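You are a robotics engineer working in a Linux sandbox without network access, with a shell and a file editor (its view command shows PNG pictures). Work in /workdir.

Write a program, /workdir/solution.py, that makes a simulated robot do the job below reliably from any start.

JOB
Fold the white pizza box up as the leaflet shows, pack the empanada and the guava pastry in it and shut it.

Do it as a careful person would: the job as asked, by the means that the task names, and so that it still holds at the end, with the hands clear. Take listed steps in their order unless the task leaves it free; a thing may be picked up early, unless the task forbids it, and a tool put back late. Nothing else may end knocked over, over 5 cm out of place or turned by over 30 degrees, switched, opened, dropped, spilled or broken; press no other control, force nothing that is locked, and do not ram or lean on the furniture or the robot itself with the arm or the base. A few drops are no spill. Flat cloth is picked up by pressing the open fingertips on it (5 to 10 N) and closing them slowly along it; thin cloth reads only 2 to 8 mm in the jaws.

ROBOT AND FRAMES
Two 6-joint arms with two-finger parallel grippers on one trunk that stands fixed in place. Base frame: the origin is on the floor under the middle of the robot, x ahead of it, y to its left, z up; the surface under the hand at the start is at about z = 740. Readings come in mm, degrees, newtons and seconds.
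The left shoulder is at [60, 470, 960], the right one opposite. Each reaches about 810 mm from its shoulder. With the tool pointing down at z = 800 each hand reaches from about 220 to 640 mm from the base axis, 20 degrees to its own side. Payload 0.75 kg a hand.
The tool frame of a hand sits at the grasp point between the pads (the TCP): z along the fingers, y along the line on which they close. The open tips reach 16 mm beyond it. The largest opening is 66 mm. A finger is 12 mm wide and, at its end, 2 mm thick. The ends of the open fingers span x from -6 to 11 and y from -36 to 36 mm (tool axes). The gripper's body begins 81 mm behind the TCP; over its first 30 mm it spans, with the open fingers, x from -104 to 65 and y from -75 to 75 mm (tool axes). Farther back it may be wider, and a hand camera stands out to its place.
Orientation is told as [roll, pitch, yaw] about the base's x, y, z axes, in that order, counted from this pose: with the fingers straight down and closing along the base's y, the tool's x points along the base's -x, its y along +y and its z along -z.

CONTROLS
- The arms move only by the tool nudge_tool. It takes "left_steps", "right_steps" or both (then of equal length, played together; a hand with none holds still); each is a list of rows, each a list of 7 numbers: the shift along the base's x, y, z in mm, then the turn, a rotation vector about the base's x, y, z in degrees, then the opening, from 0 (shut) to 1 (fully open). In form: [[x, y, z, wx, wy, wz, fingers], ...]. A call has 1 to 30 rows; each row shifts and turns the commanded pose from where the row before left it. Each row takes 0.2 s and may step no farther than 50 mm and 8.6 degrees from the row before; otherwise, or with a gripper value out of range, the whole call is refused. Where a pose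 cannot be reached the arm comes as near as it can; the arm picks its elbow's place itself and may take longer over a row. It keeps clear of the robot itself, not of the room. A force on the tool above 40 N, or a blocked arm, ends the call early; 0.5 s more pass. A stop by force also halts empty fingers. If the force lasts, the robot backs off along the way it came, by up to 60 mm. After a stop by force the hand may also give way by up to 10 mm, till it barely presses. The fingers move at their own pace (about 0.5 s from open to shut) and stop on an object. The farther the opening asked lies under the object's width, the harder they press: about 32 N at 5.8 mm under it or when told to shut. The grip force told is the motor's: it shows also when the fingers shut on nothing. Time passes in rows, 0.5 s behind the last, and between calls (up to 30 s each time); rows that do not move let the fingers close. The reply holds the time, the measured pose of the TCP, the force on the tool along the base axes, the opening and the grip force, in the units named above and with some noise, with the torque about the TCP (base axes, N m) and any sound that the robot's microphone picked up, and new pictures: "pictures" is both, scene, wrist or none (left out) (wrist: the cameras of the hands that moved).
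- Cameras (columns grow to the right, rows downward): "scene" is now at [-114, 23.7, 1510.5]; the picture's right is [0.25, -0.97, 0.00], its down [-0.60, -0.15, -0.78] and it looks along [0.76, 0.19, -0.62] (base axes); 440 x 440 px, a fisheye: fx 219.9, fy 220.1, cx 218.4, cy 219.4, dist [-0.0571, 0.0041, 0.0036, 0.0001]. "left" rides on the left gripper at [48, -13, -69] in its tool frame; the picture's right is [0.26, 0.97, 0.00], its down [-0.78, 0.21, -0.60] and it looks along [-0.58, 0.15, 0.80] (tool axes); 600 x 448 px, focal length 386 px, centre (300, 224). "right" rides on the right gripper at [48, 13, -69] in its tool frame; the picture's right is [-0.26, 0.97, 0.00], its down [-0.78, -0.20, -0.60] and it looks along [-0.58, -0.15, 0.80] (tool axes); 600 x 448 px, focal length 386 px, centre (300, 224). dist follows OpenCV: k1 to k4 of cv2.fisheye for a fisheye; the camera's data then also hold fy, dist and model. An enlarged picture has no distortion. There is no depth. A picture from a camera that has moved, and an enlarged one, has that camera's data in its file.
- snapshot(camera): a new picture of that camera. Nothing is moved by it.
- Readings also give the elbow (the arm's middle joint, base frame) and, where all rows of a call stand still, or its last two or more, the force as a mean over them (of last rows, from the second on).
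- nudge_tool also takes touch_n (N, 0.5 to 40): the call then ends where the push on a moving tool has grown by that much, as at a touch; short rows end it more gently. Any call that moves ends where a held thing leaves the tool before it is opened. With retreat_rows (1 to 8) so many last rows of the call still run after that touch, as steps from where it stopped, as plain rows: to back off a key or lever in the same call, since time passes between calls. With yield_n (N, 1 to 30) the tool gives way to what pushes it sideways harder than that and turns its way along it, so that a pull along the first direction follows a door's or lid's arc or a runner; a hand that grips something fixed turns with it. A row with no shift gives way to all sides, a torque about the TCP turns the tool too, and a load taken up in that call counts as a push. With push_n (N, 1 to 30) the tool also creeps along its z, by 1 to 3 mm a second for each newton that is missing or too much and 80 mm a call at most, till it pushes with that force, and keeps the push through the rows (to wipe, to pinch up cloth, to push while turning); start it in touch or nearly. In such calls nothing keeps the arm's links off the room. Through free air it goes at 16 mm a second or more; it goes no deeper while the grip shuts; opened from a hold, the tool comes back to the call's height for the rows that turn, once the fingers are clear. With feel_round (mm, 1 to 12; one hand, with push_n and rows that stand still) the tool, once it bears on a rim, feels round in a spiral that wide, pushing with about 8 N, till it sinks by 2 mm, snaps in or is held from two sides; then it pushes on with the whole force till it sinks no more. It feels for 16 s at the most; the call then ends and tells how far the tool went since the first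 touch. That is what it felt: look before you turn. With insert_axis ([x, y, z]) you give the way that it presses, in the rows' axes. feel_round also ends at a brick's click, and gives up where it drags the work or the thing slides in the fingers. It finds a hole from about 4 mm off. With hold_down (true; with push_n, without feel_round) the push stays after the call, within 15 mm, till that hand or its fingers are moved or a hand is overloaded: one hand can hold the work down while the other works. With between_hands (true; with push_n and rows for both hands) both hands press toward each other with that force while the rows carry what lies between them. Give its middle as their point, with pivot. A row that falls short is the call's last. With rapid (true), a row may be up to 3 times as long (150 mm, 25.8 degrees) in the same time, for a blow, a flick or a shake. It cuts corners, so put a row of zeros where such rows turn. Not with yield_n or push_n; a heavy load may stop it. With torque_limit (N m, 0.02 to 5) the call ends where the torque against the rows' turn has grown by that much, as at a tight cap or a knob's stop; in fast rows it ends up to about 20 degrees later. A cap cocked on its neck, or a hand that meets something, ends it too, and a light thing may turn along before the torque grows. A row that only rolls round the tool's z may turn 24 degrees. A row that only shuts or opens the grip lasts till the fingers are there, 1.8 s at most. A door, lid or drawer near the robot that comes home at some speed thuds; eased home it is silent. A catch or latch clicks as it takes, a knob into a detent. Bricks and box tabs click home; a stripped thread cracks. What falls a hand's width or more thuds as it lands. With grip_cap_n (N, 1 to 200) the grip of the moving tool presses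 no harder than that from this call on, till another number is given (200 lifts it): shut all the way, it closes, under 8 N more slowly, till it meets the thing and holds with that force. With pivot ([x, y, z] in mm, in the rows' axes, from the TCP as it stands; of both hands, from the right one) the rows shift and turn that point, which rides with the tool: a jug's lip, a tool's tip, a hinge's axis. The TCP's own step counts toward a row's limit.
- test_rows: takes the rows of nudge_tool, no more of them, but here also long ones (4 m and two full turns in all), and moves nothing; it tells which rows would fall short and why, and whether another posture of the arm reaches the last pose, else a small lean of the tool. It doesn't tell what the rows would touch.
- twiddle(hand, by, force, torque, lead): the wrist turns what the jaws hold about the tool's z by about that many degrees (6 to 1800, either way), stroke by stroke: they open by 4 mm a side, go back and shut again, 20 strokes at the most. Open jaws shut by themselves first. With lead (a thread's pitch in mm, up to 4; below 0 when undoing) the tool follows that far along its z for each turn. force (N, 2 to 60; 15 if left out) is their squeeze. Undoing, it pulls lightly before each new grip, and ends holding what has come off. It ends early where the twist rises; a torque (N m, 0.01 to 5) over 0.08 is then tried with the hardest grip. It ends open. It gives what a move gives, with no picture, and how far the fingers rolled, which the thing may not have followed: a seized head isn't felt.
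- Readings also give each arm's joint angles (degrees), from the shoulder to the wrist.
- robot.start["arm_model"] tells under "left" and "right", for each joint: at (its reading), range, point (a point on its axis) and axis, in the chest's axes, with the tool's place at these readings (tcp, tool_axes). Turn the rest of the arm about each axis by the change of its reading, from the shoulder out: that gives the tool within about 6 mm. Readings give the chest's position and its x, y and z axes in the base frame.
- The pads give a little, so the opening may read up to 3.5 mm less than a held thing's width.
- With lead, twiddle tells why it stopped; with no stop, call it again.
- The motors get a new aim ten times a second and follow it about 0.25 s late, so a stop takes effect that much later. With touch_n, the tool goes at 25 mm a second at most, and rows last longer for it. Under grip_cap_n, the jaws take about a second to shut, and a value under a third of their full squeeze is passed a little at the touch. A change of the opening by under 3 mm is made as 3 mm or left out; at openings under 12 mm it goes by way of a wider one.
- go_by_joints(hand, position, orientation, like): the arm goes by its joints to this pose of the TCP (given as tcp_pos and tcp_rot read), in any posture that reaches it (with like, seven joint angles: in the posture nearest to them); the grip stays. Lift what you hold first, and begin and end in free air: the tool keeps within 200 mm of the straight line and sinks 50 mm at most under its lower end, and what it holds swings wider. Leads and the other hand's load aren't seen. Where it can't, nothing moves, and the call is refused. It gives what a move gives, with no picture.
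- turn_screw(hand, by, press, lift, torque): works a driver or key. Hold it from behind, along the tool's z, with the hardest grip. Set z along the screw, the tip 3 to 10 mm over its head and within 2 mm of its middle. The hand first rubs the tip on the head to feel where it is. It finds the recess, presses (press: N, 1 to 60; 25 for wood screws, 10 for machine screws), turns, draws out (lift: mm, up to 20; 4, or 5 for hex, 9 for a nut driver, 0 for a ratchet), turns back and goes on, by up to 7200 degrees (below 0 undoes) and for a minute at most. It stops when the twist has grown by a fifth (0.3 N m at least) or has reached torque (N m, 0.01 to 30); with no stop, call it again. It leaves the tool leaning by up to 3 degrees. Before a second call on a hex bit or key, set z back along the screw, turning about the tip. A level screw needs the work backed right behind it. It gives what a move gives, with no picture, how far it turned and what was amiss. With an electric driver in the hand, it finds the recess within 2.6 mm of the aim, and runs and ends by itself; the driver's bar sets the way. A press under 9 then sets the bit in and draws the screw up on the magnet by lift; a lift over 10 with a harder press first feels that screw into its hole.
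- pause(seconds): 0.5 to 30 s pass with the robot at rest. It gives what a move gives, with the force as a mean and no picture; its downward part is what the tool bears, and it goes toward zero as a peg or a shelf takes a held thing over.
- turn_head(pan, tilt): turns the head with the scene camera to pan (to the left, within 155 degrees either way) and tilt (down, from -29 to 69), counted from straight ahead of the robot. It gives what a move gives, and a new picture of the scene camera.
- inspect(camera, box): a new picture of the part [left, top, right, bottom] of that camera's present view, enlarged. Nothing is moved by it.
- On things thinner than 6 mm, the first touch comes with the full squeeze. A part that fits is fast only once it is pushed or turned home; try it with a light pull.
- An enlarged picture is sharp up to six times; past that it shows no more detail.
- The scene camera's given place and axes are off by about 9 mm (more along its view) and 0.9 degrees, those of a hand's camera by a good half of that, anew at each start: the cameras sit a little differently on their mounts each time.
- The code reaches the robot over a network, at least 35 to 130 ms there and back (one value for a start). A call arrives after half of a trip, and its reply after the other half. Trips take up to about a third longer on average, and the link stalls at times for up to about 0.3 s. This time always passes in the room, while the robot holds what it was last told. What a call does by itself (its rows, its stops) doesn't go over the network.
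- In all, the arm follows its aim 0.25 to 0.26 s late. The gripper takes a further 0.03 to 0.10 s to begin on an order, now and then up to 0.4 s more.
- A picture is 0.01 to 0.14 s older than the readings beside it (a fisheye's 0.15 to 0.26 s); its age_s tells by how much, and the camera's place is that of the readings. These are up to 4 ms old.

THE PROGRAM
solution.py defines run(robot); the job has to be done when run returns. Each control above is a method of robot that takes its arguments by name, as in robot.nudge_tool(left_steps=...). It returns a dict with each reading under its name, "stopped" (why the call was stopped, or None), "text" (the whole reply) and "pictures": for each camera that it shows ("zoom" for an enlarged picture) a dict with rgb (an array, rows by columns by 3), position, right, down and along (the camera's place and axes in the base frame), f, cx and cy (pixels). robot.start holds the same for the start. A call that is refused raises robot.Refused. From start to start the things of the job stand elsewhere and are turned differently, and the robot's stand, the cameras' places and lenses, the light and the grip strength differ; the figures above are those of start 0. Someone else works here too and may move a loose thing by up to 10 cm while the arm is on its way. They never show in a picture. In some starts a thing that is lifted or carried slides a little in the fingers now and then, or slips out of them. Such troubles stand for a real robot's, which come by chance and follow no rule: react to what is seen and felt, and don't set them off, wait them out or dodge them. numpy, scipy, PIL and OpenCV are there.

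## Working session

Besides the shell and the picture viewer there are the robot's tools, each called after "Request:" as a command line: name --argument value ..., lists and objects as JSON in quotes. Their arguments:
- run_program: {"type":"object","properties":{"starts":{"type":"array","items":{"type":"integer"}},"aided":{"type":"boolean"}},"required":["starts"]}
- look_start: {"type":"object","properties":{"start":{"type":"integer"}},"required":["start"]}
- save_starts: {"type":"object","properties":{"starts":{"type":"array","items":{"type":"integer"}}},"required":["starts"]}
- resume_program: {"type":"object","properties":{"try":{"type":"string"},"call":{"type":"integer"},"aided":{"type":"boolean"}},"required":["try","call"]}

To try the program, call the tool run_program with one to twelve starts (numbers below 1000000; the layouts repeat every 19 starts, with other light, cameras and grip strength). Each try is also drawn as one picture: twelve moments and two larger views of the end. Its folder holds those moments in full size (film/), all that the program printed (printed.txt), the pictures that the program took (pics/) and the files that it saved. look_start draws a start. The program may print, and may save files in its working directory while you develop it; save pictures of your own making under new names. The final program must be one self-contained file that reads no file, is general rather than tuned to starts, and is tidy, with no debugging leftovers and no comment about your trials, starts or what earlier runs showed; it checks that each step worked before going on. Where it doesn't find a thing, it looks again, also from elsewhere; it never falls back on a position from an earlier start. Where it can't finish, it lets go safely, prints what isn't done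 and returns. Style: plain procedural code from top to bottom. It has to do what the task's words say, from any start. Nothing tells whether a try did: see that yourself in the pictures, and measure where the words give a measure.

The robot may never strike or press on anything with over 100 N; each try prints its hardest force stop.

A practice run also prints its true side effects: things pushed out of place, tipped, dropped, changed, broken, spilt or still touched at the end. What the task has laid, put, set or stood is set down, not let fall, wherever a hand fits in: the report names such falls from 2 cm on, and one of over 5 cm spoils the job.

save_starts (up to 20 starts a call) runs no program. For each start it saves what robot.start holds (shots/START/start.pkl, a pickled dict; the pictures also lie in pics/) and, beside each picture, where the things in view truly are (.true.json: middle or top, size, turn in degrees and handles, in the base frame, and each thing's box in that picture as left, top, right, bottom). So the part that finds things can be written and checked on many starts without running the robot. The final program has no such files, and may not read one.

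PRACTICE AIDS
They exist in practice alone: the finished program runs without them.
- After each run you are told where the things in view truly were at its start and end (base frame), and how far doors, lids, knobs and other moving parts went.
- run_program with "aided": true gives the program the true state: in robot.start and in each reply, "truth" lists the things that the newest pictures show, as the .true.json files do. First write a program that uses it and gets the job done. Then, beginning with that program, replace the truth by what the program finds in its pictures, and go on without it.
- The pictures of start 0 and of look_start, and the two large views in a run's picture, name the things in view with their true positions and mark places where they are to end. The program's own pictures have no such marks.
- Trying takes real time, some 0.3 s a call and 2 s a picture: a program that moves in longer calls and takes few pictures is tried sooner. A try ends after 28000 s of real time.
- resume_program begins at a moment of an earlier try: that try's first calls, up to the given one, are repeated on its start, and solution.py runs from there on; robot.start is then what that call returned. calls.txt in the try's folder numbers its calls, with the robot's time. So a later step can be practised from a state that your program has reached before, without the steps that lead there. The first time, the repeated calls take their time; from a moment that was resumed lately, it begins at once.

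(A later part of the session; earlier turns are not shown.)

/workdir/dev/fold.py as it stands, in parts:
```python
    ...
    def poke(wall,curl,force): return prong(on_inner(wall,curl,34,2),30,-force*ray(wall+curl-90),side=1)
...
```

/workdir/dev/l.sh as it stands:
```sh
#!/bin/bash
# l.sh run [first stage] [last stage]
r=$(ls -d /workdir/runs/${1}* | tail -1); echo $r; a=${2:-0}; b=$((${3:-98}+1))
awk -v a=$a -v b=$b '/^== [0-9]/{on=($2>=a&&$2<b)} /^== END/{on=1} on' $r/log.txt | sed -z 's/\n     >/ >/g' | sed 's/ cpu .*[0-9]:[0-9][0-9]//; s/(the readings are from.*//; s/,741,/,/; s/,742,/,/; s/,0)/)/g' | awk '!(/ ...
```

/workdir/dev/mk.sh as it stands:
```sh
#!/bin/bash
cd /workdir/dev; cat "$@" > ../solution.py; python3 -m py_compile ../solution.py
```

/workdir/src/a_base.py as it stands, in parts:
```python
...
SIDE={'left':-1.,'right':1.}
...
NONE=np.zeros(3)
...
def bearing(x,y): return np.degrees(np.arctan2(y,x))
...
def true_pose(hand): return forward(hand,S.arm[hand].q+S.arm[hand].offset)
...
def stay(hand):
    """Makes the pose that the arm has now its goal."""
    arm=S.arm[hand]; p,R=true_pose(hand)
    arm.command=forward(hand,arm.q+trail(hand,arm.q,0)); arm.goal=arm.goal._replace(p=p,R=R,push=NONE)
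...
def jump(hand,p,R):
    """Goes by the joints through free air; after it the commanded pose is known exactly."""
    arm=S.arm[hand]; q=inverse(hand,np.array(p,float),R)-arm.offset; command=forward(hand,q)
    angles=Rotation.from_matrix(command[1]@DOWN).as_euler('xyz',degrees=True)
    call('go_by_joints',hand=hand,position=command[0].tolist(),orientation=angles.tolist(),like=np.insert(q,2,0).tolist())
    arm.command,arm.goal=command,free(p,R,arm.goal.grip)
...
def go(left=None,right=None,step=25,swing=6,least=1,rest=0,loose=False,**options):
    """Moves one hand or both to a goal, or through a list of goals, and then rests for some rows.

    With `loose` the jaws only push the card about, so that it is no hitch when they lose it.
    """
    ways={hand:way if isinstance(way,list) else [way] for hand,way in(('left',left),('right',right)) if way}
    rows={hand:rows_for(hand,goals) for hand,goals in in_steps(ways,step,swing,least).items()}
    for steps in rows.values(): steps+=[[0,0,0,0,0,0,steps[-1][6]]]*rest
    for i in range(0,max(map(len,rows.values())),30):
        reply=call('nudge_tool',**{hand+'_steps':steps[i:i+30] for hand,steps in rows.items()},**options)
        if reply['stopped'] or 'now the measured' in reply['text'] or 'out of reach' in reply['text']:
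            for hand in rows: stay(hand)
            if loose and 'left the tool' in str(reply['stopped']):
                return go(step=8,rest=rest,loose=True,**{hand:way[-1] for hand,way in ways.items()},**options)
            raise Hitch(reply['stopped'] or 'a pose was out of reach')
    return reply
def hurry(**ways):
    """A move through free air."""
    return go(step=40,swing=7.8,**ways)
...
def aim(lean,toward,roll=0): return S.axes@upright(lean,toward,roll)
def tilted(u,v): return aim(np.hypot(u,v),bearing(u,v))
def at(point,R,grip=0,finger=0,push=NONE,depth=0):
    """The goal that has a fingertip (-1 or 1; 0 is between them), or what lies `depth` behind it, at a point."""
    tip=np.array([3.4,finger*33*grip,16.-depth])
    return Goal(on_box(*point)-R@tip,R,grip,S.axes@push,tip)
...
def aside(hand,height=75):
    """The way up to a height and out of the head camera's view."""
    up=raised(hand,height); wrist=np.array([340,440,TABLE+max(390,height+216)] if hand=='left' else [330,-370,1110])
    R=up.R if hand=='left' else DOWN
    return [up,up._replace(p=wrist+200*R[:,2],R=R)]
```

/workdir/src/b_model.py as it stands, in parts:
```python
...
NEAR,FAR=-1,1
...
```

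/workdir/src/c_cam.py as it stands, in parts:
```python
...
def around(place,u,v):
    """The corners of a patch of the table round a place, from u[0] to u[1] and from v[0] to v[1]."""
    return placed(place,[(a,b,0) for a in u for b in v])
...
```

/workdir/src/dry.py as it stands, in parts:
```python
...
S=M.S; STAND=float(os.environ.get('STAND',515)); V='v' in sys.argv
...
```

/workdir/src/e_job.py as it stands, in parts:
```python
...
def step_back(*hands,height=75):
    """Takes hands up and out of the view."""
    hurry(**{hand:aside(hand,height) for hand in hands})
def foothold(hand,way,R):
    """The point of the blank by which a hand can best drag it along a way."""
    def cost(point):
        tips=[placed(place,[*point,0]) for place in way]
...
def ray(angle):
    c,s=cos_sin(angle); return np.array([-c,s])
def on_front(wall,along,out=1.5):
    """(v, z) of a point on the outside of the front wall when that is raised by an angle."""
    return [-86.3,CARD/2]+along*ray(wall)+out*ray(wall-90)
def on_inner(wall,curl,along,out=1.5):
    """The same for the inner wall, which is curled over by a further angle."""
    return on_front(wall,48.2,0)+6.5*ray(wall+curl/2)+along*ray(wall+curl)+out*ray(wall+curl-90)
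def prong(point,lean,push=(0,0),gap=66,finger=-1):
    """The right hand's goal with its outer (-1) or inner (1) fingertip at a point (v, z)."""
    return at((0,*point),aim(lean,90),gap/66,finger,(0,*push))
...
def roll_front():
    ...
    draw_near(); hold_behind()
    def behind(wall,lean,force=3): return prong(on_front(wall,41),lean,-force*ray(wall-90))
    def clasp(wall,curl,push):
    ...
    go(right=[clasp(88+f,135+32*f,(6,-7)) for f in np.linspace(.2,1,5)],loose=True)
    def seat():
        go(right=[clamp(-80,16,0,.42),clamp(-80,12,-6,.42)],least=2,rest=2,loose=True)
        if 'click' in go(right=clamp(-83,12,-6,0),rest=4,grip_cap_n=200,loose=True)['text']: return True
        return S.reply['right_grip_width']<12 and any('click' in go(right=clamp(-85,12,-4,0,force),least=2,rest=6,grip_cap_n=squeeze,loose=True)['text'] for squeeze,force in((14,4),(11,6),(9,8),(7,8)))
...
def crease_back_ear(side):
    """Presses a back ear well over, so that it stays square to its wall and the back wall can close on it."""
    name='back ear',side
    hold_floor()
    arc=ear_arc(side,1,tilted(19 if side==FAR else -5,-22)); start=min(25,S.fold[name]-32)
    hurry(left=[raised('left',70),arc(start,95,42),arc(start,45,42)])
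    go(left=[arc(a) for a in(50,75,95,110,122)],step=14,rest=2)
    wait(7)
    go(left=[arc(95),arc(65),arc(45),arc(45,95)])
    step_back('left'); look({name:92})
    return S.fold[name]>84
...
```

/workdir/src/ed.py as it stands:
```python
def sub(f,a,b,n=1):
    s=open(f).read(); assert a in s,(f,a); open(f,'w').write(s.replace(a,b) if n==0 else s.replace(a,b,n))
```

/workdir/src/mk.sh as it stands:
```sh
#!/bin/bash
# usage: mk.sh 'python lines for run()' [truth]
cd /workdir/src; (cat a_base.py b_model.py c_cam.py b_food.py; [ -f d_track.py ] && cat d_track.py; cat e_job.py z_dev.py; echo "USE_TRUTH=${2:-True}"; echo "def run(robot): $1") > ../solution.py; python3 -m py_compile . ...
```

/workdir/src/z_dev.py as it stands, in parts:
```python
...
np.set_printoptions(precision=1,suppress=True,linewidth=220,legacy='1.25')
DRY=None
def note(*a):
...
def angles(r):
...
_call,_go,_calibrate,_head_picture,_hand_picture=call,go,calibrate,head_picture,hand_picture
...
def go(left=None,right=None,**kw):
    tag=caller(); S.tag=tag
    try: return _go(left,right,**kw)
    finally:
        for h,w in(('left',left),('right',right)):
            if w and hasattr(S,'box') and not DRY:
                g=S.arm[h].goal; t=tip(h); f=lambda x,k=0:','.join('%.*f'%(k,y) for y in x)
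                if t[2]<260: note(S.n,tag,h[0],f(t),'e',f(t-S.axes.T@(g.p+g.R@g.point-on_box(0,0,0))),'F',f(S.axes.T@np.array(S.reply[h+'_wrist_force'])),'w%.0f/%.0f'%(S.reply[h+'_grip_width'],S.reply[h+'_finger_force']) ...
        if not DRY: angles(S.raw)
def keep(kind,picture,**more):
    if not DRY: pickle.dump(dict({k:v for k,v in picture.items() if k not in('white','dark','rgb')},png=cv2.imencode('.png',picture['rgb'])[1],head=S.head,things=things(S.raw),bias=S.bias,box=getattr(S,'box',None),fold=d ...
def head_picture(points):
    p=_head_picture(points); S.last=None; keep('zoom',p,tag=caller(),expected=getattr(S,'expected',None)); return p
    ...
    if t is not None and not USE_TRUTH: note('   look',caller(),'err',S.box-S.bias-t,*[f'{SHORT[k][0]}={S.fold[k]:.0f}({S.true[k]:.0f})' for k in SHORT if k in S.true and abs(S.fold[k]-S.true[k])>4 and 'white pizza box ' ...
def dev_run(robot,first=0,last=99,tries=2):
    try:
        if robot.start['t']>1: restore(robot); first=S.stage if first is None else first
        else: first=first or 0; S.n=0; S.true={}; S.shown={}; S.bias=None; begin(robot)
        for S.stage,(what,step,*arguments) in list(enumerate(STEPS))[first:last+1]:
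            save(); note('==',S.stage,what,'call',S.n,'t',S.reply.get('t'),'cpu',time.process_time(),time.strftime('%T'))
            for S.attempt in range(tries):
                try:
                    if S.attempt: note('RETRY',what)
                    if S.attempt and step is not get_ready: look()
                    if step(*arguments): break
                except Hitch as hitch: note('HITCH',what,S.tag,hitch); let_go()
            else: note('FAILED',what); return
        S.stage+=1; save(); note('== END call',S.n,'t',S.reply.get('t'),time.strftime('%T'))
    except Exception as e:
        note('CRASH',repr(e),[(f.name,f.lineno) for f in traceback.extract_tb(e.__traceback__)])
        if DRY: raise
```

```bash
cd /workdir; sed -n 84,92p src/dry.py | cut -c1-220; dev/l.sh 072_start7 7 8 | cut -c1-150
```

```text
    M.calibrate=cal
import pickle
first,last=int(sys.argv[1]),int(sys.argv[2]); starts=[int(x) for x in sys.argv[3:] if x.isdigit()] or [9]
for start in starts:
    vars(S).clear(); T[0]=0; setup(start); robot=type('R',(),{'start':pickle.load(open(f'/workdir/shots/{start}/start.pkl','rb'))})
    M.in_steps=_steps; V0=V; V=False
    if first: M.dev_run(robot,0,first-1)
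    M.in_steps=in_steps; V=V0; M.restore=lambda *a:None
    M.dev_run(robot,first,last,(0,0) if first else None); print('start',start,'time %.0f'%T[0])
/workdir/runs/072_start7
== 7 raise the front wall call 124 t 276.60
125 crease_ridge:2 r 35,-532,154 e -0,1,0 F 9,5,-2 w0/20
126 pin:4 l -3,41,2 e -3,-1,-1 F -6,2,22 w0/21
128 scoop:3 r -3,-197,16 e -3,-2,-4 F -4,-6,2 w66/0
129 scoop:4 r -1,-196,-2 e -1,-1,-2 F -7,-16,10 w66/0
130 scoop:5 l -2,43,2 e -3,-1,-1 F 1,6,24 w0/21
130 scoop:5 r -2,-186,-2 e -2,-3,-3 F -9,-28,7 w66/0 > box=(347,157,-6)
131 scoop:7 r -2,-170,42 e -2,1,-0 F -3,-10,-2 w66/0 > FW=9 WT=23 IW=15
132 scoop:8 r 1,-190,-0 e 1,4,-1 F -2,-2,6 w66/0 > FW=-0 WT=6 IW=-0
133 scoop:9 r -3,-182,-0 e -3,2,-1 F -5,-10,5 w66/0
134 crease_ridge:8 l -2,43,2 e -3,-1,-1 F -7,3,23 w0/21
134 crease_ridge:8 r 1,-136,19 e 1,-4,-6 F -5,-14,4 w66/1 > FW=23 WT=14 IW=4
135 crease_ridge:10 r 0,-131,23 e 0,0,-3 F 1,3,2 w8/1 > LS=80 FW=29 WT=8 IW=1
136 crease_ridge:13 r -0,-129,24 e -0,1,-3 F 5,15,-13 w2/27 > WT=13
137 crease_ridge:16 r -0,-135,2 e -0,-1,-4 F -8,-20,9 w2/27 > FW=-0 WT=90 IW=5
139 crease_ridge:18 r -1,-129,26 e -1,-3,-7 F -8,-18,0 w2/26 > FW=29 WT=52 IW=1
140 crease_ridge:19 r -0,-126,28 e -0,-0,-4 F -1,-2,-7 w33/0 > FW=16
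141 crease_ridge:20 r -1,-128,2 e -1,1,-3 F -6,-10,4 w66/0 > FW=12
142 crease_ridge:21 r 0,-92,41 e 0,1,-3 F -5,-14,2 w66/0 > LS=77 RS=80 LFE=91 RFE=88 FW=84 WT=50
143 crease_ridge:22 r 0,-177,72 e 0,3,-1 F 5,10,-6 w66/0 > LFE=74 RFE=80 FW=41
144 crease_ridge:23 r 39,-561,152 e -1,4,-2 F 10,5,-2 w66/0
== 8 roll the front wall in call 145 t 324.10
146 pin:5 l -2,43,2 e -3,-3,-1 F -2,1,14 w0/21
147 drag:9 l 0,42,3 e 2,-1,0 F -5,9,14 w0/21 > FW=37 box=(342,88,-6)
148 drag:12 l -1,37,2 e 3,-1,0 F -3,10,14 w0/21 > box=(340,83,-6)
149 drag:13 l -3,38,3 e -1,-5,1 F 7,-7,2 w0/21
151 pin:5 l -4,40,2 e -1,-4,-0 F 2,-5,18 w0/21 > box=(338,85,-6)
152 roll_front:9 r 1,-168,64 e 1,1,2 F 2,2,3 w66/0
153 roll_front:10 r 1,-92,42 e 1,2,0 F 2,1,3 w66/0 > RS=78 LFE=88 RFE=87 FW=81
154 roll_front:11 r -1,-66,89 e -1,3,7 F -2,-6,-2 w48/0 > LFE=90 FW=83 WT=47
155 roll_front:12 r 3,-45,66 e 3,10,21 F -8,-19,27 w40/0 > LS=80 RS=80 LFE=113 RFE=114 FW=93 WT=58 IW=3
156 roll_front:13 r 2,-41,60 e 2,15,29 F -8,-16,28 w35/0 > LS=70 RS=71 LFE=145 RFE=149 FW=103 WT=55
157 roll_front:14 r 3,-53,48 e 3,18,30 F 3,5,19 w18/1 > LS=65 RS=65 LFE=155 RFE=155 FW=107 WT=69
158 seat:1 r 3,-62,46 e 3,18,34 F -7,-13,23 w26/0 > LS=70 RS=69 LFE=162 RFE=162 FW=102 WT=81
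159 seat:2 r 4,-63,45 e 4,20,33 F 6,22,28 w0/21 > LS=58 RS=58 LFE=157 RFE=157 FW=113 WT=73 IW=-1
   text: stopped in row 3 (right hand): the force on the tool passed its limit at 40 N 
160 <genexpr>:0 r 5,-63,50 e 0,0,0 F -8,-20,3 w0/21 > LS=60 RS=59 LFE=139 RFE=138 FW=106 WT=54
HITCH roll the front wall in <genexpr>:0 stopped in row 3 (right hand): the force on the tool passed its limit at 40 N 
161 let_go:6 l -4,38,5 e -0,-3,3 F -2,-2,6 w11/0 > LS=62 LFE=136 RFE=135 FW=103 box=(339,87,-6)
162 let_go:7 l -8,64,53 e -1,1,-4 F 7,-6,-7 w12/0 > LS=64
165 let_go:6 r 6,-62,53 e 0,-0,1 F 3,6,2 w12/0 > LS=65 RS=62 LFE=132 RFE=132 FW=102 box=(340,95,-6)
166 let_go:7 r 2,-63,100 e -2,-2,-12 F -0,-3,-6 w12/0 > LS=70 RS=67 LFE=91 RFE=92 FW=62 WT=52 box=(340,109,-7)
FAILED roll the front wall in
```

```bash
cd /workdir/src; cat > /tmp/e3.py <<'EOF'
from ed import sub
sub('z_dev.py',"        if not DRY: angles(S.raw)\n","""        if not DRY: angles(S.raw)
        if SNAP and tag.startswith(SNAP[0]):
            S.n+=1; p=_head_picture(around(S.box,*SNAP[1:])+[0,0,30]); S.n-=1; cv2.imwrite(f'snap_{S.n:03d}.png',p['rgb'][...,::-1])
""")
sub('z_dev.py',"DRY=None","DRY=None; SNAP=None")
sub('z_dev.py',"def dev_run(robot,first=0,last=99,tries=2):\n","def dev_run(robot,first=0,last=99,tries=2,snap=None):\n    global SNAP; SNAP=snap\n")
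sub('z_dev.py',"if robot.start['t']>1:","if robot.start['t']>1 or DRY and first:")
sub('dry.py',"M.dev_run(robot,first,last,(0,0) if first else None)","M.dev_run(robot,first,last)")
EOF
PYTHONPATH=. python3 /tmp/e3.py; ./mk.sh "dev_run(robot,None,8,tries=1,snap=('roll',(-90,110),(-170,10)))"; cat ../dev/m.py | head -20; grep -n -E '^ *(14[3-6])[ :.]' ../runs/072_start7/calls.txt | cut -c1-100
```

```text
import sys,glob
sys.path.insert(0,'/workdir/dev')
from viz import *
import argparse
a=argparse.ArgumentParser(); a.add_argument('run',nargs='?',default='last'); a.add_argument('-p',default='*'); a.add_argument('-c',type=int,default=3); a.add_argument('-w',type=int,default=500); a.add_argument('-a',type=int,default=1); a.add_argument('-b',type=int,default=9999); a.add_argument('-s',type=int,default=1)
a=a.parse_args()
run=sorted(glob.glob('/workdir/runs/*'))[-1] if a.run=='last' else sorted(glob.glob('/workdir/runs/'+a.run+'*'))[-1]
fs=[f for f in sorted(glob.glob(run+'/pics/*'+a.p+'*.png')) if a.a<=int(os.path.basename(f).split('_')[0])<=a.b][::a.s]
print(run,len(fs))
montage(fs,'/workdir/pics/m.png',a.c,a.w)
143:143 321.3 s nudge_tool
144:144 324.1 s nudge_tool
145:145 324.2 s inspect
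146:146 325.3 s nudge_tool
```

View /workdir/runs/072_start7/film.png

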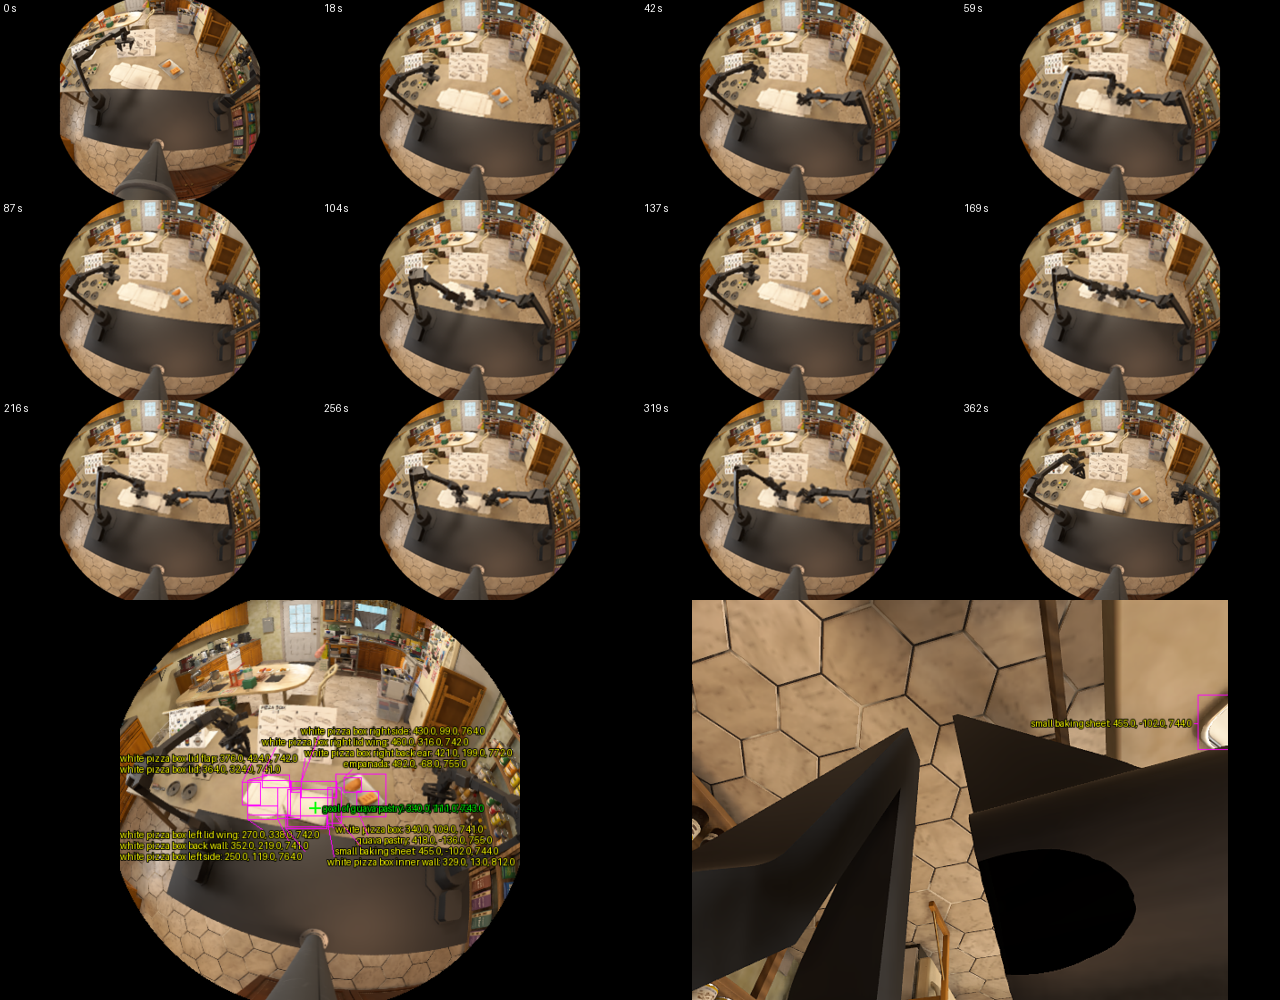

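Request:
resume_program --try "072_start7" --call 145 --aided true

```text
start 7: the program ran to its end; ended at 371 s after 33 calls; force stops 1, the hardest at 40 N; side effects: none; picture: runs/073_start7/film.png
truly, at the start (base frame, mm): white pizza box middle [339.0, 181.0, 741.0], turned -19.0 degrees; empanada middle [492.0, -68.0, 755.0], turned 139.0 degrees; white pizza box inside top [339.0, 183.0, 743.0], turned -19.0 degrees; guava pastry middle [418.0, -136.0, 755.0], turned 129.0 degrees; white pizza box right back ear middle [474.0, 251.0, 741.0], turned to 0.0 degrees (shut 90.0, open 0.0); white pizza box back wall middle [375.0, 286.0, 741.0], turned to -0.0 degrees (shut 90.0, open 0.0); white pizza box right lid wing middle [501.0, 357.0, 741.0], turned to 0.0 degrees (shut 90.0, open 0.0); white pizza box lid middle [409.0, 386.0, 741.0], turned to 0.0 degrees (shut 90.0, open 0.0); white pizza box right side middle [439.0, 147.0, 741.0], turned to 0.0 degrees (shut 90.0, open 0.0); pizza box leaflet middle [710.0, 271.0, 873.0], turned -90.0 degrees; white pizza box left back ear middle [275.0, 320.0, 741.0], turned to 0.0 degrees (shut 90.0, open 0.0); white pizza box left lid wing middle [320.0, 420.0, 741.0], turned to 0.0 degrees (shut 90.0, open 0.0); white pizza box lid flap middle [442.0, 481.0, 741.0], turned to 0.0 degrees (shut 90.0, open 0.0); white pizza box left side middle [239.0, 216.0, 741.0], turned to 0.0 degrees (shut 90.0, open 0.0); white pizza box right front ear middle [402.0, 41.0, 741.0], turned to -0.0 degrees (shut 90.0, open 0.0); white pizza box front wall middle [303.0, 77.0, 741.0], turned to -0.0 degrees (shut 90.0, open 0.0)
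truly, at the end (base frame, mm): white pizza box middle [339.0, 109.0, 741.0], turned -7.0 degrees; empanada middle [492.0, -68.0, 755.0], turned 138.0 degrees; white pizza box inside top [339.0, 111.0, 743.0], turned -7.0 degrees; guava pastry middle [418.0, -136.0, 755.0], turned 128.0 degrees; white pizza box lid middle [366.0, 324.0, 741.0], turned to 0.0 degrees (shut 90.0, open 0.0); white pizza box left back ear middle [282.0, 216.0, 772.0], turned to 54.9 degrees (shut 90.0, open 0.0); white pizza box left lid wing middle [271.0, 339.0, 742.0], turned to 0.2 degrees (shut 90.0, open 0.0); white pizza box lid flap middle [378.0, 424.0, 742.0], turned to 0.0 degrees (shut 90.0, open 0.0); white pizza box right back ear middle [421.0, 198.0, 772.0], turned to 55.6 degrees (shut 90.0, open 0.0); white pizza box right lid wing middle [461.0, 315.0, 742.0], turned to 0.4 degrees (shut 90.0, open 0.0); white pizza box back wall middle [353.0, 219.0, 741.0], turned to -0.0 degrees (shut 90.0, open 0.0); small baking sheet middle [455.0, -102.0, 744.0], turned 132.0 degrees; white pizza box left side middle [250.0, 121.0, 764.0], turned to 69.5 degrees (shut 90.0, open 0.0); white pizza box right side middle [429.0, 98.0, 764.0], turned to 66.6 degrees (shut 90.0, open 0.0); white pizza box inner wall middle [327.0, 16.0, 812.0], turned to -0.6 degrees (shut 90.0, open 0.0); white pizza box wall top middle [326.0, 4.0, 788.0], turned to 51.9 degrees (shut 90.0, open 0.0)
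truly, parts that move: white pizza box right back ear turns from 90 (shut) to 0 (open) degrees: 0 at the start, 0 to 56.2 on the way, 55.6 at the end; white pizza box back wall turns from 90 (shut) to 0 (open) degrees: -0 at the start, -0 to 0.3 on the way, -0 at the end; white pizza box right lid wing turns from 90 (shut) to 0 (open) degrees: 0 at the start, 0 to 0.4 on the way, 0.4 at the end; white pizza box lid turns from 90 (shut) to 0 (open) degrees: 0 at the start, -0.3 to 0 on the way, 0 at the end; white pizza box right side turns from 90 (shut) to 0 (open) degrees: 0 at the start, 0 to 83 on the way, 66.6 at the end; white pizza box left back ear turns from 90 (shut) to 0 (open) degrees: 0 at the start, 0 to 55.5 on the way, 54.9 at the end; white pizza box left lid wing turns from 90 (shut) to 0 (open) degrees: 0 at the start, 0 to 0.2 on the way, 0.2 at the end; white pizza box lid flap turns from 90 (shut) to 0 (open) degrees: 0 at the start, 0 to 0 on the way, 0 at the end
```

```bash
cd /workdir; cat > dev/s.py <<'EOF'
import sys,glob,cv2,numpy as np
run=sorted(glob.glob('/workdir/runs/'+sys.argv[1]+'*'))[-1]; a,b=(int(x) for x in sys.argv[2:4]) if len(sys.argv)>3 else (0,999); w=int(sys.argv[4]) if len(sys.argv)>4 else 380
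fs=[f for f in sorted(glob.glob(run+'/snap_*.png')) if a<=int(f[-7:-4])<=b]; ims=[]
for f in fs:
    im=cv2.resize(cv2.imread(f),(w,w)); cv2.putText(im,f[-7:-4],(4,20),0,.7,(255,0,0),2); ims.append(im)
c=min(len(ims),3 if len(ims)<7 else 4); ims+=[0*ims[0]]*(-len(ims)%c)
cv2.imwrite('/workdir/pics/m.png',np.vstack([np.hstack(ims[i:i+c]) for i in range(0,len(ims),c)]))
EOF
dev/l.sh 073 8 8 | cut -c1-150 | grep roll_f; python3 dev/s.py 073 153 155 440
```

```text
152 roll_front:9 r 0,-169,63 e 0,0,0 F 3,0,3 w66/0
154 roll_front:10 r 1,-92,42 e 1,2,0 F 1,1,4 w66/0 > RS=78 LFE=88 RFE=87 FW=82
156 roll_front:11 r -0,-65,89 e -0,4,8 F 0,-6,-4 w48/0 > LFE=91 RFE=90 FW=84 WT=48
158 roll_front:12 r 1,-45,66 e 1,10,21 F -9,-19,28 w40/0 > LS=79 LFE=119 RFE=122 FW=94 WT=57
160 roll_front:13 r 0,-41,59 e 0,16,29 F -8,-15,28 w35/0 > LS=70 RS=70 LFE=149 RFE=149 FW=104 WT=54
162 roll_front:14 r 1,-53,47 e 1,18,29 F 4,8,17 w17/2 > LS=63 RS=63 LFE=154 RFE=154 FW=108 WT=68
```

View /workdir/pics/m.png

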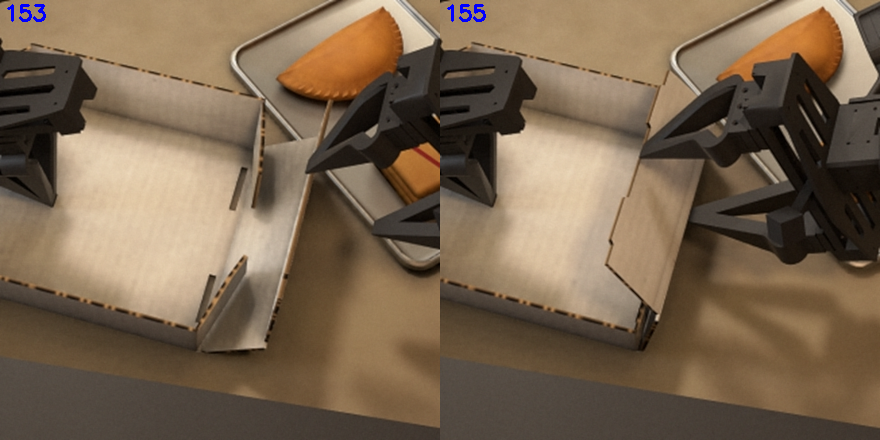

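```bash
cd /workdir; python3 dev/s.py 073 157 161 440
```

```text
(no output)
```

View /workdir/pics/m.png

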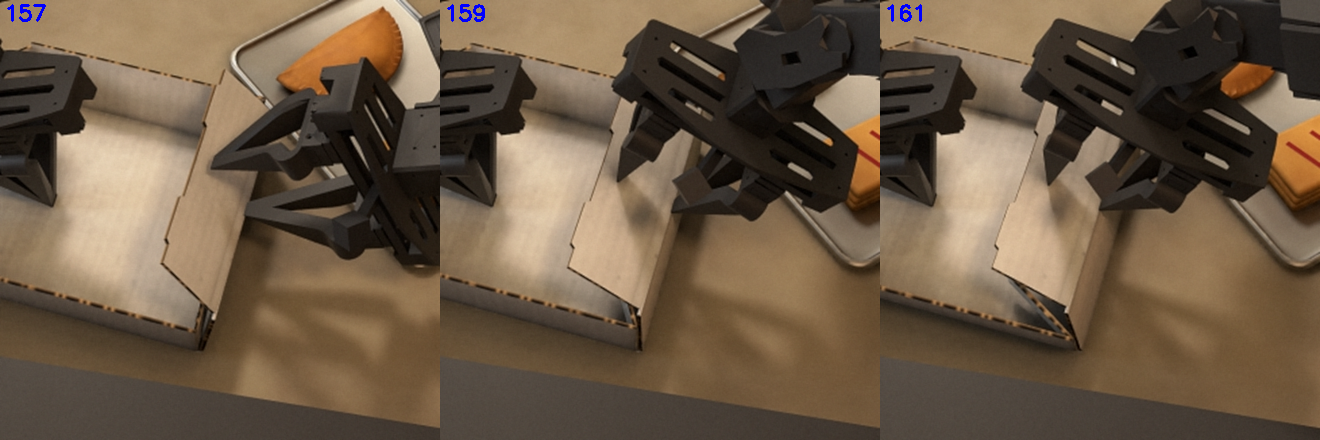

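```bash
cd /workdir/src; cat > /tmp/e4.py <<'EOF'
from ed import sub
s=open('e_job.py').read()
a=s.index("    def behind(wall,lean,force=3)"); b=s.index("    def seat():")
s=s[:a]+'''    def poke(wall,curl,force,out=1.5): return prong(on_inner(wall,curl,25,out),30,-force*ray(wall+curl-90),50,1)
    def clasp(wall,curl,clear,force):
        point=on_inner(wall,curl,np.interp(curl,[110,150],[25,32])); across=point-on_front(wall,18,1.5+clear)
        return prong(point,max(2,bearing(*across)),(2,-force),np.hypot(*across),1)
    def clamp(v,z,lean,opening,force=0): return at((0,v,z),aim(lean,90),opening,push=(0,0,-force))
    wall=S.fold['front']; curl=np.clip(S.fold['ridge']+S.fold['inner'],40,100)
    hurry(right=[prong((-150,z),30,gap=50,finger=1) for z in(130,95)]+[poke(wall,curl,0,14)])
    way=[poke(wall,curl,0),poke(58,max(curl,60),2),poke(70,max(curl,63),2),poke(78,max(curl,67),3)]
    way+=[poke(78,c,force) for c,force in((80,6),(92,8),(104,10)) if c>curl]
    way+=[clasp(*x) for x in((80,116,8,11),(83,128,3,10),(86,140,0,8),(88,153,0,6),(89,167,0,5))]
    creep('right',way)
'''+s[b:]
open('e_job.py','w').write(s)
sub('a_base.py',"def hurry(",'''def creep(hand,goals):
    """Takes a hand through goals one by one, making up for what it stays behind each."""
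    lead=NONE; most=np.array([4,5,10])
    for goal in goals:
        go(step=7,loose=True,**{hand:goal._replace(p=goal.p+lead)})
        p,R=true_pose(hand); lead=np.clip(lead+.7*(goal.p-p+(goal.R-R)@goal.point),-most,most)
def hurry(''')
EOF
PYTHONPATH=. python3 /tmp/e4.py; ./mk.sh "dev_run(robot,None,8,tries=1)"; STAND=560 python3 dry.py 8 8 9 2>&1 | cut -c1-170
```

```text
252.8 creep:4         n2   gap 91  | r r446-456 pl87 st168 lo62 IW2! q[53 39 94 48 27 13]
253.8 creep:4         n2   gap 67  | r r469-484 pl87 st172 lo76 IW2! q[55 42 85 24 35 38]
254.8 creep:4         n3   gap 40  | r r496-521 pl88 st175 lo90 IW3! q[58 47 73 8 51 54]
256.0 creep:4         n2   gap 26  | r r534-548 pl88 st178 lo98 IW1! q[60 52 62 1 64 59]
257.0 seat:1          n4   gap 11! | r r551-574 pl87 st174 lo87 IW1! q[61 59 49 -3 77 62]
260.4 roll_front:19   n1   gap 25  | r r551-551 pl87 st177 lo94 IW4! q[60 53 60 0 66 60]
start 9 time 265
```

Request:
resume_program --try "072_start7" --call 145 --aided true

```text
start 7: the program ran to its end; ended at 362 s after 28 calls; force stops 0; side effects: takeout is still touched; picture: runs/074_start7/film.png
truly, at the start (base frame, mm): white pizza box middle [339.0, 181.0, 741.0], turned -19.0 degrees; empanada middle [492.0, -68.0, 755.0], turned 139.0 degrees; white pizza box inside top [339.0, 183.0, 743.0], turned -19.0 degrees; guava pastry middle [418.0, -136.0, 755.0], turned 129.0 degrees; white pizza box right back ear middle [474.0, 251.0, 741.0], turned to 0.0 degrees (shut 90.0, open 0.0); white pizza box back wall middle [375.0, 286.0, 741.0], turned to -0.0 degrees (shut 90.0, open 0.0); white pizza box right lid wing middle [501.0, 357.0, 741.0], turned to 0.0 degrees (shut 90.0, open 0.0); white pizza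 box lid middle [409.0, 386.0, 741.0], turned to 0.0 degrees (shut 90.0, open 0.0); white pizza box right side middle [439.0, 147.0, 741.0], turned to 0.0 degrees (shut 90.0, open 0.0); pizza box leaflet middle [710.0, 271.0, 873.0], turned -90.0 degrees; white pizza box left back ear middle [275.0, 320.0, 741.0], turned to 0.0 degrees (shut 90.0, open 0.0); white pizza box left lid wing middle [320.0, 420.0, 741.0], turned to 0.0 degrees (shut 90.0, open 0.0); white pizza box lid flap middle [442.0, 481.0, 741.0], turned to 0.0 degrees (shut 90.0, open 0.0); white pizza box left side middle [239.0, 216.0, 741.0], turned to 0.0 degrees (shut 90.0, open 0.0); white pizza box right front ear middle [402.0, 41.0, 741.0], turned to -0.0 degrees (shut 90.0, open 0.0); white pizza box front wall middle [303.0, 77.0, 741.0], turned to -0.0 degrees (shut 90.0, open 0.0)
truly, at the end (base frame, mm): white pizza box middle [338.0, 81.0, 741.0], turned -7.0 degrees; empanada middle [492.0, -68.0, 755.0], turned 138.0 degrees; white pizza box inside top [339.0, 83.0, 743.0], turned -7.0 degrees; guava pastry middle [418.0, -136.0, 755.0], turned 128.0 degrees; white pizza box back wall middle [351.0, 192.0, 741.0], turned to 0.0 degrees (shut 90.0, open 0.0); white pizza box right back ear middle [409.0, 172.0, 766.0], turned to 55.6 degrees (shut 90.0, open 0.0); white pizza box left back ear middle [291.0, 186.0, 766.0], turned to 54.9 degrees (shut 90.0, open 0.0); white pizza box right side middle [420.0, 72.0, 766.0], turned to 88.8 degrees (shut 90.0, open 0.0); white pizza box left side middle [257.0, 91.0, 766.0], turned to 89.7 degrees (shut 90.0, open 0.0); white pizza box inner wall middle [329.0, 2.0, 767.0], turned to 99.8 degrees (shut 90.0, open 0.0); white pizza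 box front wall middle [328.0, -5.0, 766.0], turned to 89.5 degrees (shut 90.0, open 0.0); white pizza box wall top middle [329.0, -1.0, 790.0], turned to 79.2 degrees (shut 90.0, open 0.0); white pizza box left front ear middle [277.0, 5.0, 766.0], turned to 89.6 degrees (shut 90.0, open 0.0); white pizza box lid middle [364.0, 296.0, 741.0], turned to -0.0 degrees (shut 90.0, open 0.0); white pizza box right lid wing middle [459.0, 288.0, 742.0], turned to 0.4 degrees (shut 90.0, open 0.0); white pizza box left lid wing middle [269.0, 310.0, 742.0], turned to 0.2 degrees (shut 90.0, open 0.0)
truly, parts that move: white pizza box right back ear turns from 90 (shut) to 0 (open) degrees: 0 at the start, 0 to 56.1 on the way, 55.6 at the end; white pizza box back wall turns from 90 (shut) to 0 (open) degrees: -0 at the start, -0 to 0.3 on the way, 0 at the end; white pizza box right lid wing turns from 90 (shut) to 0 (open) degrees: 0 at the start, 0 to 0.4 on the way, 0.4 at the end; white pizza box lid turns from 90 (shut) to 0 (open) degrees: 0 at the start, -0.3 to 0 on the way, -0 at the end; white pizza box right side turns from 90 (shut) to 0 (open) degrees: 0 at the start, 0 to 92 on the way, 88.8 at the end; white pizza box left back ear turns from 90 (shut) to 0 (open) degrees: 0 at the start, 0 to 55.5 on the way, 54.9 at the end; white pizza box left lid wing turns from 90 (shut) to 0 (open) degrees: 0 at the start, 0 to 0.2 on the way, 0.2 at the end; white pizza box lid flap turns from 90 (shut) to 0 (open) degrees: 0 at the start, 0 to 0 on the way, 0 at the end
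```

```bash
cd /workdir; dev/l.sh 074 8 8 | cut -c1-150 | tail -n +8
```

```text
152 roll_front:9 r -1,-143,61 e -1,-0,0 F -4,-8,3 w50/0
153 creep:4 r -0,-130,61 e -0,1,-0 F -6,-9,4 w50/0
154 creep:4 r -0,-102,70 e -0,0,-2 F -6,-11,3 w50/0 > LFE=78 FW=54 WT=58 box=(339,86,-6)
155 creep:4 r -1,-87,70 e -1,-1,-3 F -6,-10,3 w50/0 > LFE=82 RFE=83 FW=64 WT=62
156 creep:4 r -1,-75,68 e -1,-1,-5 F -7,-11,3 w50/0 > LFE=84 RFE=85 FW=72 WT=66
157 creep:4 r -1,-71,63 e -2,-1,-6 F -4,-11,6 w50/0 > LFE=87 WT=73 IW=5
158 creep:4 r -1,-67,59 e -3,1,-7 F -6,-11,7 w50/1 > LS=81 LFE=93 RFE=92 FW=75 WT=79 IW=6
159 creep:4 r -1,-67,50 e -3,-0,-10 F -6,-6,8 w50/1 > LS=89 RS=88 LFE=89 FW=71 WT=94 IW=9
160 creep:4 r -0,-65,48 e -3,-1,-9 F -1,-2,12 w46/2 > LFE=92 IW=12
161 creep:4 r 1,-62,47 e -2,-1,-2 F -7,-17,19 w38/2 > RS=90 LFE=97 RFE=97 FW=74 WT=92 IW=17
162 creep:4 r 2,-60,40 e -1,1,5 F -10,-22,20 w32/15 > LS=92 RS=92 LFE=99 RFE=99 FW=82 WT=58 IW=64
163 creep:4 r 2,-60,32 e 1,5,10 F -6,-15,18 w26/8 > FW=91 WT=46 IW=91
   text: stopped in row 2 (right hand): the held thing left the tool; the commanded pose is now the measured one
165 creep:4 r -1,-71,11 e -1,4,-1 F 1,5,5 w16/3 > RS=90 LFE=90 RFE=90 FW=89 WT=76 IW=93 box=(338,84,-7)
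165 creep:4 r -1,-71,11 e -1,4,-1 F 1,5,5 w16/3
166 seat:1 r -1,-81,12 e -1,-1,-0 F -8,-17,3 w28/1 > LS=90 WT=80 IW=81 box=(338,82,-7)
167 seat:2 r 0,-84,12 e 0,-1,-0 F 7,21,-4 w9/27 > WT=69 IW=111 box=(339,84,-6)
168 <genexpr>:0 r 0,-85,11 e 0,-0,-1 F 8,18,-0 w9/14 > box=(339,82,-7)
169 <genexpr>:0 r 0,-85,10 e 0,-0,-2 F 1,2,11 w9/12 > WT=77 IW=104
   text: heard: click, click
170 <genexpr>:0 r -0,-86,7 e -0,-1,-5 F -4,-8,11 w9/8 > WT=80 IW=101
171 roll_front:19 r -0,-85,12 e -0,-2,-4 F 8,18,-5 w33/0
172 roll_front:20 r 40,-456,152 e -2,2,-2 F 10,4,-2 w33/0
== END call 173 t 362.20 20:24:30
```

```bash
cd /workdir/src; ./mk.sh "dev_run(robot,None,17,tries=1)"
```

```text
(no output)
```

Request:
resume_program --try "074_start7" --call 173 --aided true

```text
start 7: the program ran to its end; ended at 386 s after 9 calls; force stops 0; side effects: takeout is still touched; picture: runs/075_start7/film.png
truly, at the start (base frame, mm): white pizza box middle [339.0, 181.0, 741.0], turned -19.0 degrees; empanada middle [492.0, -68.0, 755.0], turned 139.0 degrees; white pizza box inside top [339.0, 183.0, 743.0], turned -19.0 degrees; guava pastry middle [418.0, -136.0, 755.0], turned 129.0 degrees; white pizza box right back ear middle [474.0, 251.0, 741.0], turned to 0.0 degrees (shut 90.0, open 0.0); white pizza box back wall middle [375.0, 286.0, 741.0], turned to -0.0 degrees (shut 90.0, open 0.0); white pizza box right lid wing middle [501.0, 357.0, 741.0], turned to 0.0 degrees (shut 90.0, open 0.0); white pizza box lid middle [409.0, 386.0, 741.0], turned to 0.0 degrees (shut 90.0, open 0.0); white pizza box right side middle [439.0, 147.0, 741.0], turned to 0.0 degrees (shut 90.0, open 0.0); pizza box leaflet middle [710.0, 271.0, 873.0], turned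 -90.0 degrees; white pizza box left back ear middle [275.0, 320.0, 741.0], turned to 0.0 degrees (shut 90.0, open 0.0); white pizza box left lid wing middle [320.0, 420.0, 741.0], turned to 0.0 degrees (shut 90.0, open 0.0); white pizza box lid flap middle [442.0, 481.0, 741.0], turned to 0.0 degrees (shut 90.0, open 0.0); white pizza box left side middle [239.0, 216.0, 741.0], turned to 0.0 degrees (shut 90.0, open 0.0); white pizza box right front ear middle [402.0, 41.0, 741.0], turned to -0.0 degrees (shut 90.0, open 0.0); white pizza box front wall middle [303.0, 77.0, 741.0], turned to -0.0 degrees (shut 90.0, open 0.0)
truly, at the end (base frame, mm): white pizza box middle [341.0, 84.0, 741.0], turned -8.0 degrees; empanada middle [492.0, -68.0, 755.0], turned 138.0 degrees; white pizza box inside top [341.0, 85.0, 743.0], turned -8.0 degrees; guava pastry middle [418.0, -136.0, 755.0], turned 128.0 degrees; white pizza box inner wall middle [330.0, 5.0, 767.0], turned to 99.6 degrees (shut 90.0, open 0.0); white pizza box front wall middle [329.0, -2.0, 766.0], turned to 89.5 degrees (shut 90.0, open 0.0); white pizza box wall top middle [329.0, 1.0, 790.0], turned to 79.4 degrees (shut 90.0, open 0.0); white pizza box left front ear middle [277.0, 8.0, 766.0], turned to 89.6 degrees (shut 90.0, open 0.0); white pizza box left side middle [260.0, 95.0, 766.0], turned to 89.7 degrees (shut 90.0, open 0.0); white pizza box right side middle [422.0, 73.0, 766.0], turned to 88.8 degrees (shut 90.0, open 0.0); white pizza box right back ear middle [411.0, 171.0, 766.0], turned to 61.0 degrees (shut 90.0, open 0.0); white pizza box left back ear middle [295.0, 189.0, 766.0], turned to 54.9 degrees (shut 90.0, open 0.0); white pizza box back wall middle [355.0, 193.0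, 742.0], turned to 0.1 degrees (shut 90.0, open 0.0); small baking sheet middle [455.0, -102.0, 744.0], turned 132.0 degrees; white pizza box lid middle [369.0, 298.0, 742.0], turned to -0.2 degrees (shut 90.0, open 0.0); white pizza box lid flap middle [383.0, 398.0, 741.0], turned to 0.0 degrees (shut 90.0, open 0.0)
truly, parts that move: white pizza box right back ear turns from 90 (shut) to 0 (open) degrees: 0 at the start, 0 to 70.3 on the way, 61 at the end; white pizza box back wall turns from 90 (shut) to 0 (open) degrees: -0 at the start, -0 to 0.3 on the way, 0.1 at the end; white pizza box right lid wing turns from 90 (shut) to 0 (open) degrees: 0 at the start, 0 to 0.4 on the way, 0.4 at the end; white pizza box lid turns from 90 (shut) to 0 (open) degrees: 0 at the start, -0.3 to 0 on the way, -0.2 at the end; white pizza box right side turns from 90 (shut) to 0 (open) degrees: 0 at the start, 0 to 92 on the way, 88.8 at the end; white pizza box left back ear turns from 90 (shut) to 0 (open) degrees: 0 at the start, 0 to 54.9 on the way, 54.9 at the end; white pizza box left lid wing turns from 90 (shut) to 0 (open) degrees: 0 at the start, 0 to 0.2 on the way, 0.2 at the end; white pizza box lid flap turns from 90 (shut) to 0 (open) degrees: 0 at the start, 0 to 0 on the way, 0 at the end
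```

```bash
cd /workdir; dev/l.sh 075 9 17 | cut -c1-150 | grep -E '^==|>|text|HITCH|FAIL|CRASH|PRINT|^emp|^pas|\{'
```

```text
== 9 crease the far back ear call 173 t 362.30
175 pin:4 r 0,-17,3 e 0,-3,-0 F 1,-1,25 w0/21 > box=(339,84,-7)
178 crease_back_:6 l 65,52,69 e 12,-12,24 F -7,4,3 w0/22 > RBE=70 > box=(341,84,-8)
180 crease_back_:8 l 73,93,118 e 14,-15,23 F -1,-1,-6 w0/21 > RBE=61
FAILED crease the far back ear
```

```bash
cd /workdir; dev/l.sh 075 9 17 | cut -c1-150; cd src; STAND=560 python3 dry.py 9 9 v 9 | cut -c1-200; grep -n -A14 'def crease_back' ../runs/06[0-6]_start9/solution.py | tail -16 | cut -c1-220
```

```text
/workdir/runs/075_start7
== 9 crease the far back ear call 173 t 362.30
174 hold_floor:2 l -11,243,221 e 13,-14,25 F 1,-1,-6 w0/21
175 pin:4 r 0,-17,3 e 0,-3,-0 F 1,-1,25 w0/21 > box=(339,84,-7)
177 crease_back_:5 l 78,111,68 e 11,-11,23 F 1,2,4 w0/22
178 crease_back_:6 l 65,52,69 e 12,-12,24 F -7,4,3 w0/22 > RBE=70 > box=(341,84,-8)
180 crease_back_:8 l 73,93,118 e 14,-15,23 F -1,-1,-6 w0/21 > RBE=61
181 crease_back_:9 l 38,266,245 e 13,-13,23 F 2,-1,-6 w0/21
FAILED crease the far back ear
== 9 crease the far back ear t=265
264.6 hold_floor:2    n9   gap 99  | l r320-363 pl85 st186 lo92 999 q[ 6 -9 126 30 61 -8]
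267.0 pin:4           n19  gap 99  | r r325-533 pl74 st191 lo54 IW13 q[ 59 52 69 19 39 136]
271.4 crease_back_:5  n8   gap 73  | l r319-341 pl128 st151 lo72 RBE29 q[ 34 25 123 63  8 -28]! dq21 q5min8
273.6 crease_back_:6  n7   gap 22  | l r339-364 pl111 st155 lo72 RBE15 q[ 42 27 117 29  7 15]! dq12 q5min6
283.0 crease_back_:8  n5   gap 35  | l r340-350 pl111 st158 lo72 RBE19 q[ 36 17 122 27 14 12]! dq21 q5min6
284.6 crease_back_:9  n7   gap 83  | l r318-343 pl135 st183 lo124 999 q[ 6 -9 126 28 45 -11]
start 9 time 287
```

```bash
cd /workdir/src; cat > /tmp/e5.py <<'EOF'
from ed import sub
sub('a_base.py',"""            for hand in rows: stay(hand)
            if loose and 'left the tool' in str(reply['stopped']):
                return go(step=8,rest=rest,loose=True,**{hand:way[-1] for hand,way in ways.items()},**options)
""","""            ends={hand:arm.goal for hand,arm in S.arm.items()}
            for hand in SIDE: stay(hand)
            if loose and 'left the tool' in str(reply['stopped']): return go(step=8,least=2,rest=rest,loose=True,**ends,**options)
""")
sub('a_base.py',"def creep(",'''def lag(hand):
    """By how much the tool is short of its goal."""
    goal=S.arm[hand].goal; p,R=true_pose(hand)
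    return goal.p-p+(goal.R-R)@goal.point
def creep(''')
sub('a_base.py',"        p,R=true_pose(hand); lead=np.clip(lead+.7*(goal.p-p+(goal.R-R)@goal.point),-most,most)","        lead=np.clip(.3*lead+.7*lag(hand),-most,most)")
sub('e_job.py',"""    hurry(**{hand:aside(hand,height) for hand in hands})
""","""    hurry(**{hand:aside(hand,height) for hand in hands})
    for hand in hands:
        if np.linalg.norm(lag(hand))>10: jump(hand,*S.arm[hand].goal[:2])
""")
sub('e_job.py',"tilted(19 if side==FAR else -5,-22)","tilted(3 if side==FAR else -5,-22)")
EOF
PYTHONPATH=. python3 /tmp/e5.py; ./mk.sh "dev_run(robot,None,17,tries=1)"; STAND=520 python3 dry.py 9 17 9 | cut -c1-200
```

```text
336.0 fold_wing:10    n21  gap 99  | l r302-510 pl124 st27 lo185 FLAP1! q[ 34  -3 132  -8  22 -113]
348.2 fold_wing:12    n9   gap 99  | l r317-441 pl135 st162 lo202 FLAP1! q[ 34 16 98 -3 66 -58]
361.0 fold_wing:10    n21  gap 99  | l r185-369 pl68 st200 lo187 FLAP1! q[ 26  8 117 26 73 -11]
373.2 fold_wing:12    n9   gap 99  | l r341-369 pl96 st210 lo204 FLAP1! q[ 48 -3 123  2 61 -39]
385.8 fold_flap:8     n10  gap 99  | l r335-369 pl87 st126 lo54 LID0! q[ 41 31 116 -34 68 64]
393.8 fold_flap:11    n6   gap 99  | l r329-358 pl87 st134 lo76 LID0! q[ 31  6 124 -14 59 39]
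395.6 fold_flap:12    n1   gap 99  | l r338-338 pl126 st180 lo184 FLAP0! q[ 31  6 124 -14 59 39]
396.6 fold_flap:13    n3   gap 99  | l r348-372 pl143 st191 lo206 FLAP0! q[ 33  0 116 -12 72 37]
455.4 shut_lid:19     n13  gap 99  | l r277-294 pl88 st127 lo48 FLAP1! q[ 18 28 133 98 60 -69] | r r434-434 pl88 st129 lo63 999 q[ 50 38 100 74 26 -13]
458.6 shut_lid:20     n10  gap 99  | l r297-319 pl87 st114 lo18 LID0! q[ 30 24 128 89 39 -50] | r r434-434 pl88 st129 lo63 999 q[ 50 38 100 74 26 -13]
start 9 time 487
```

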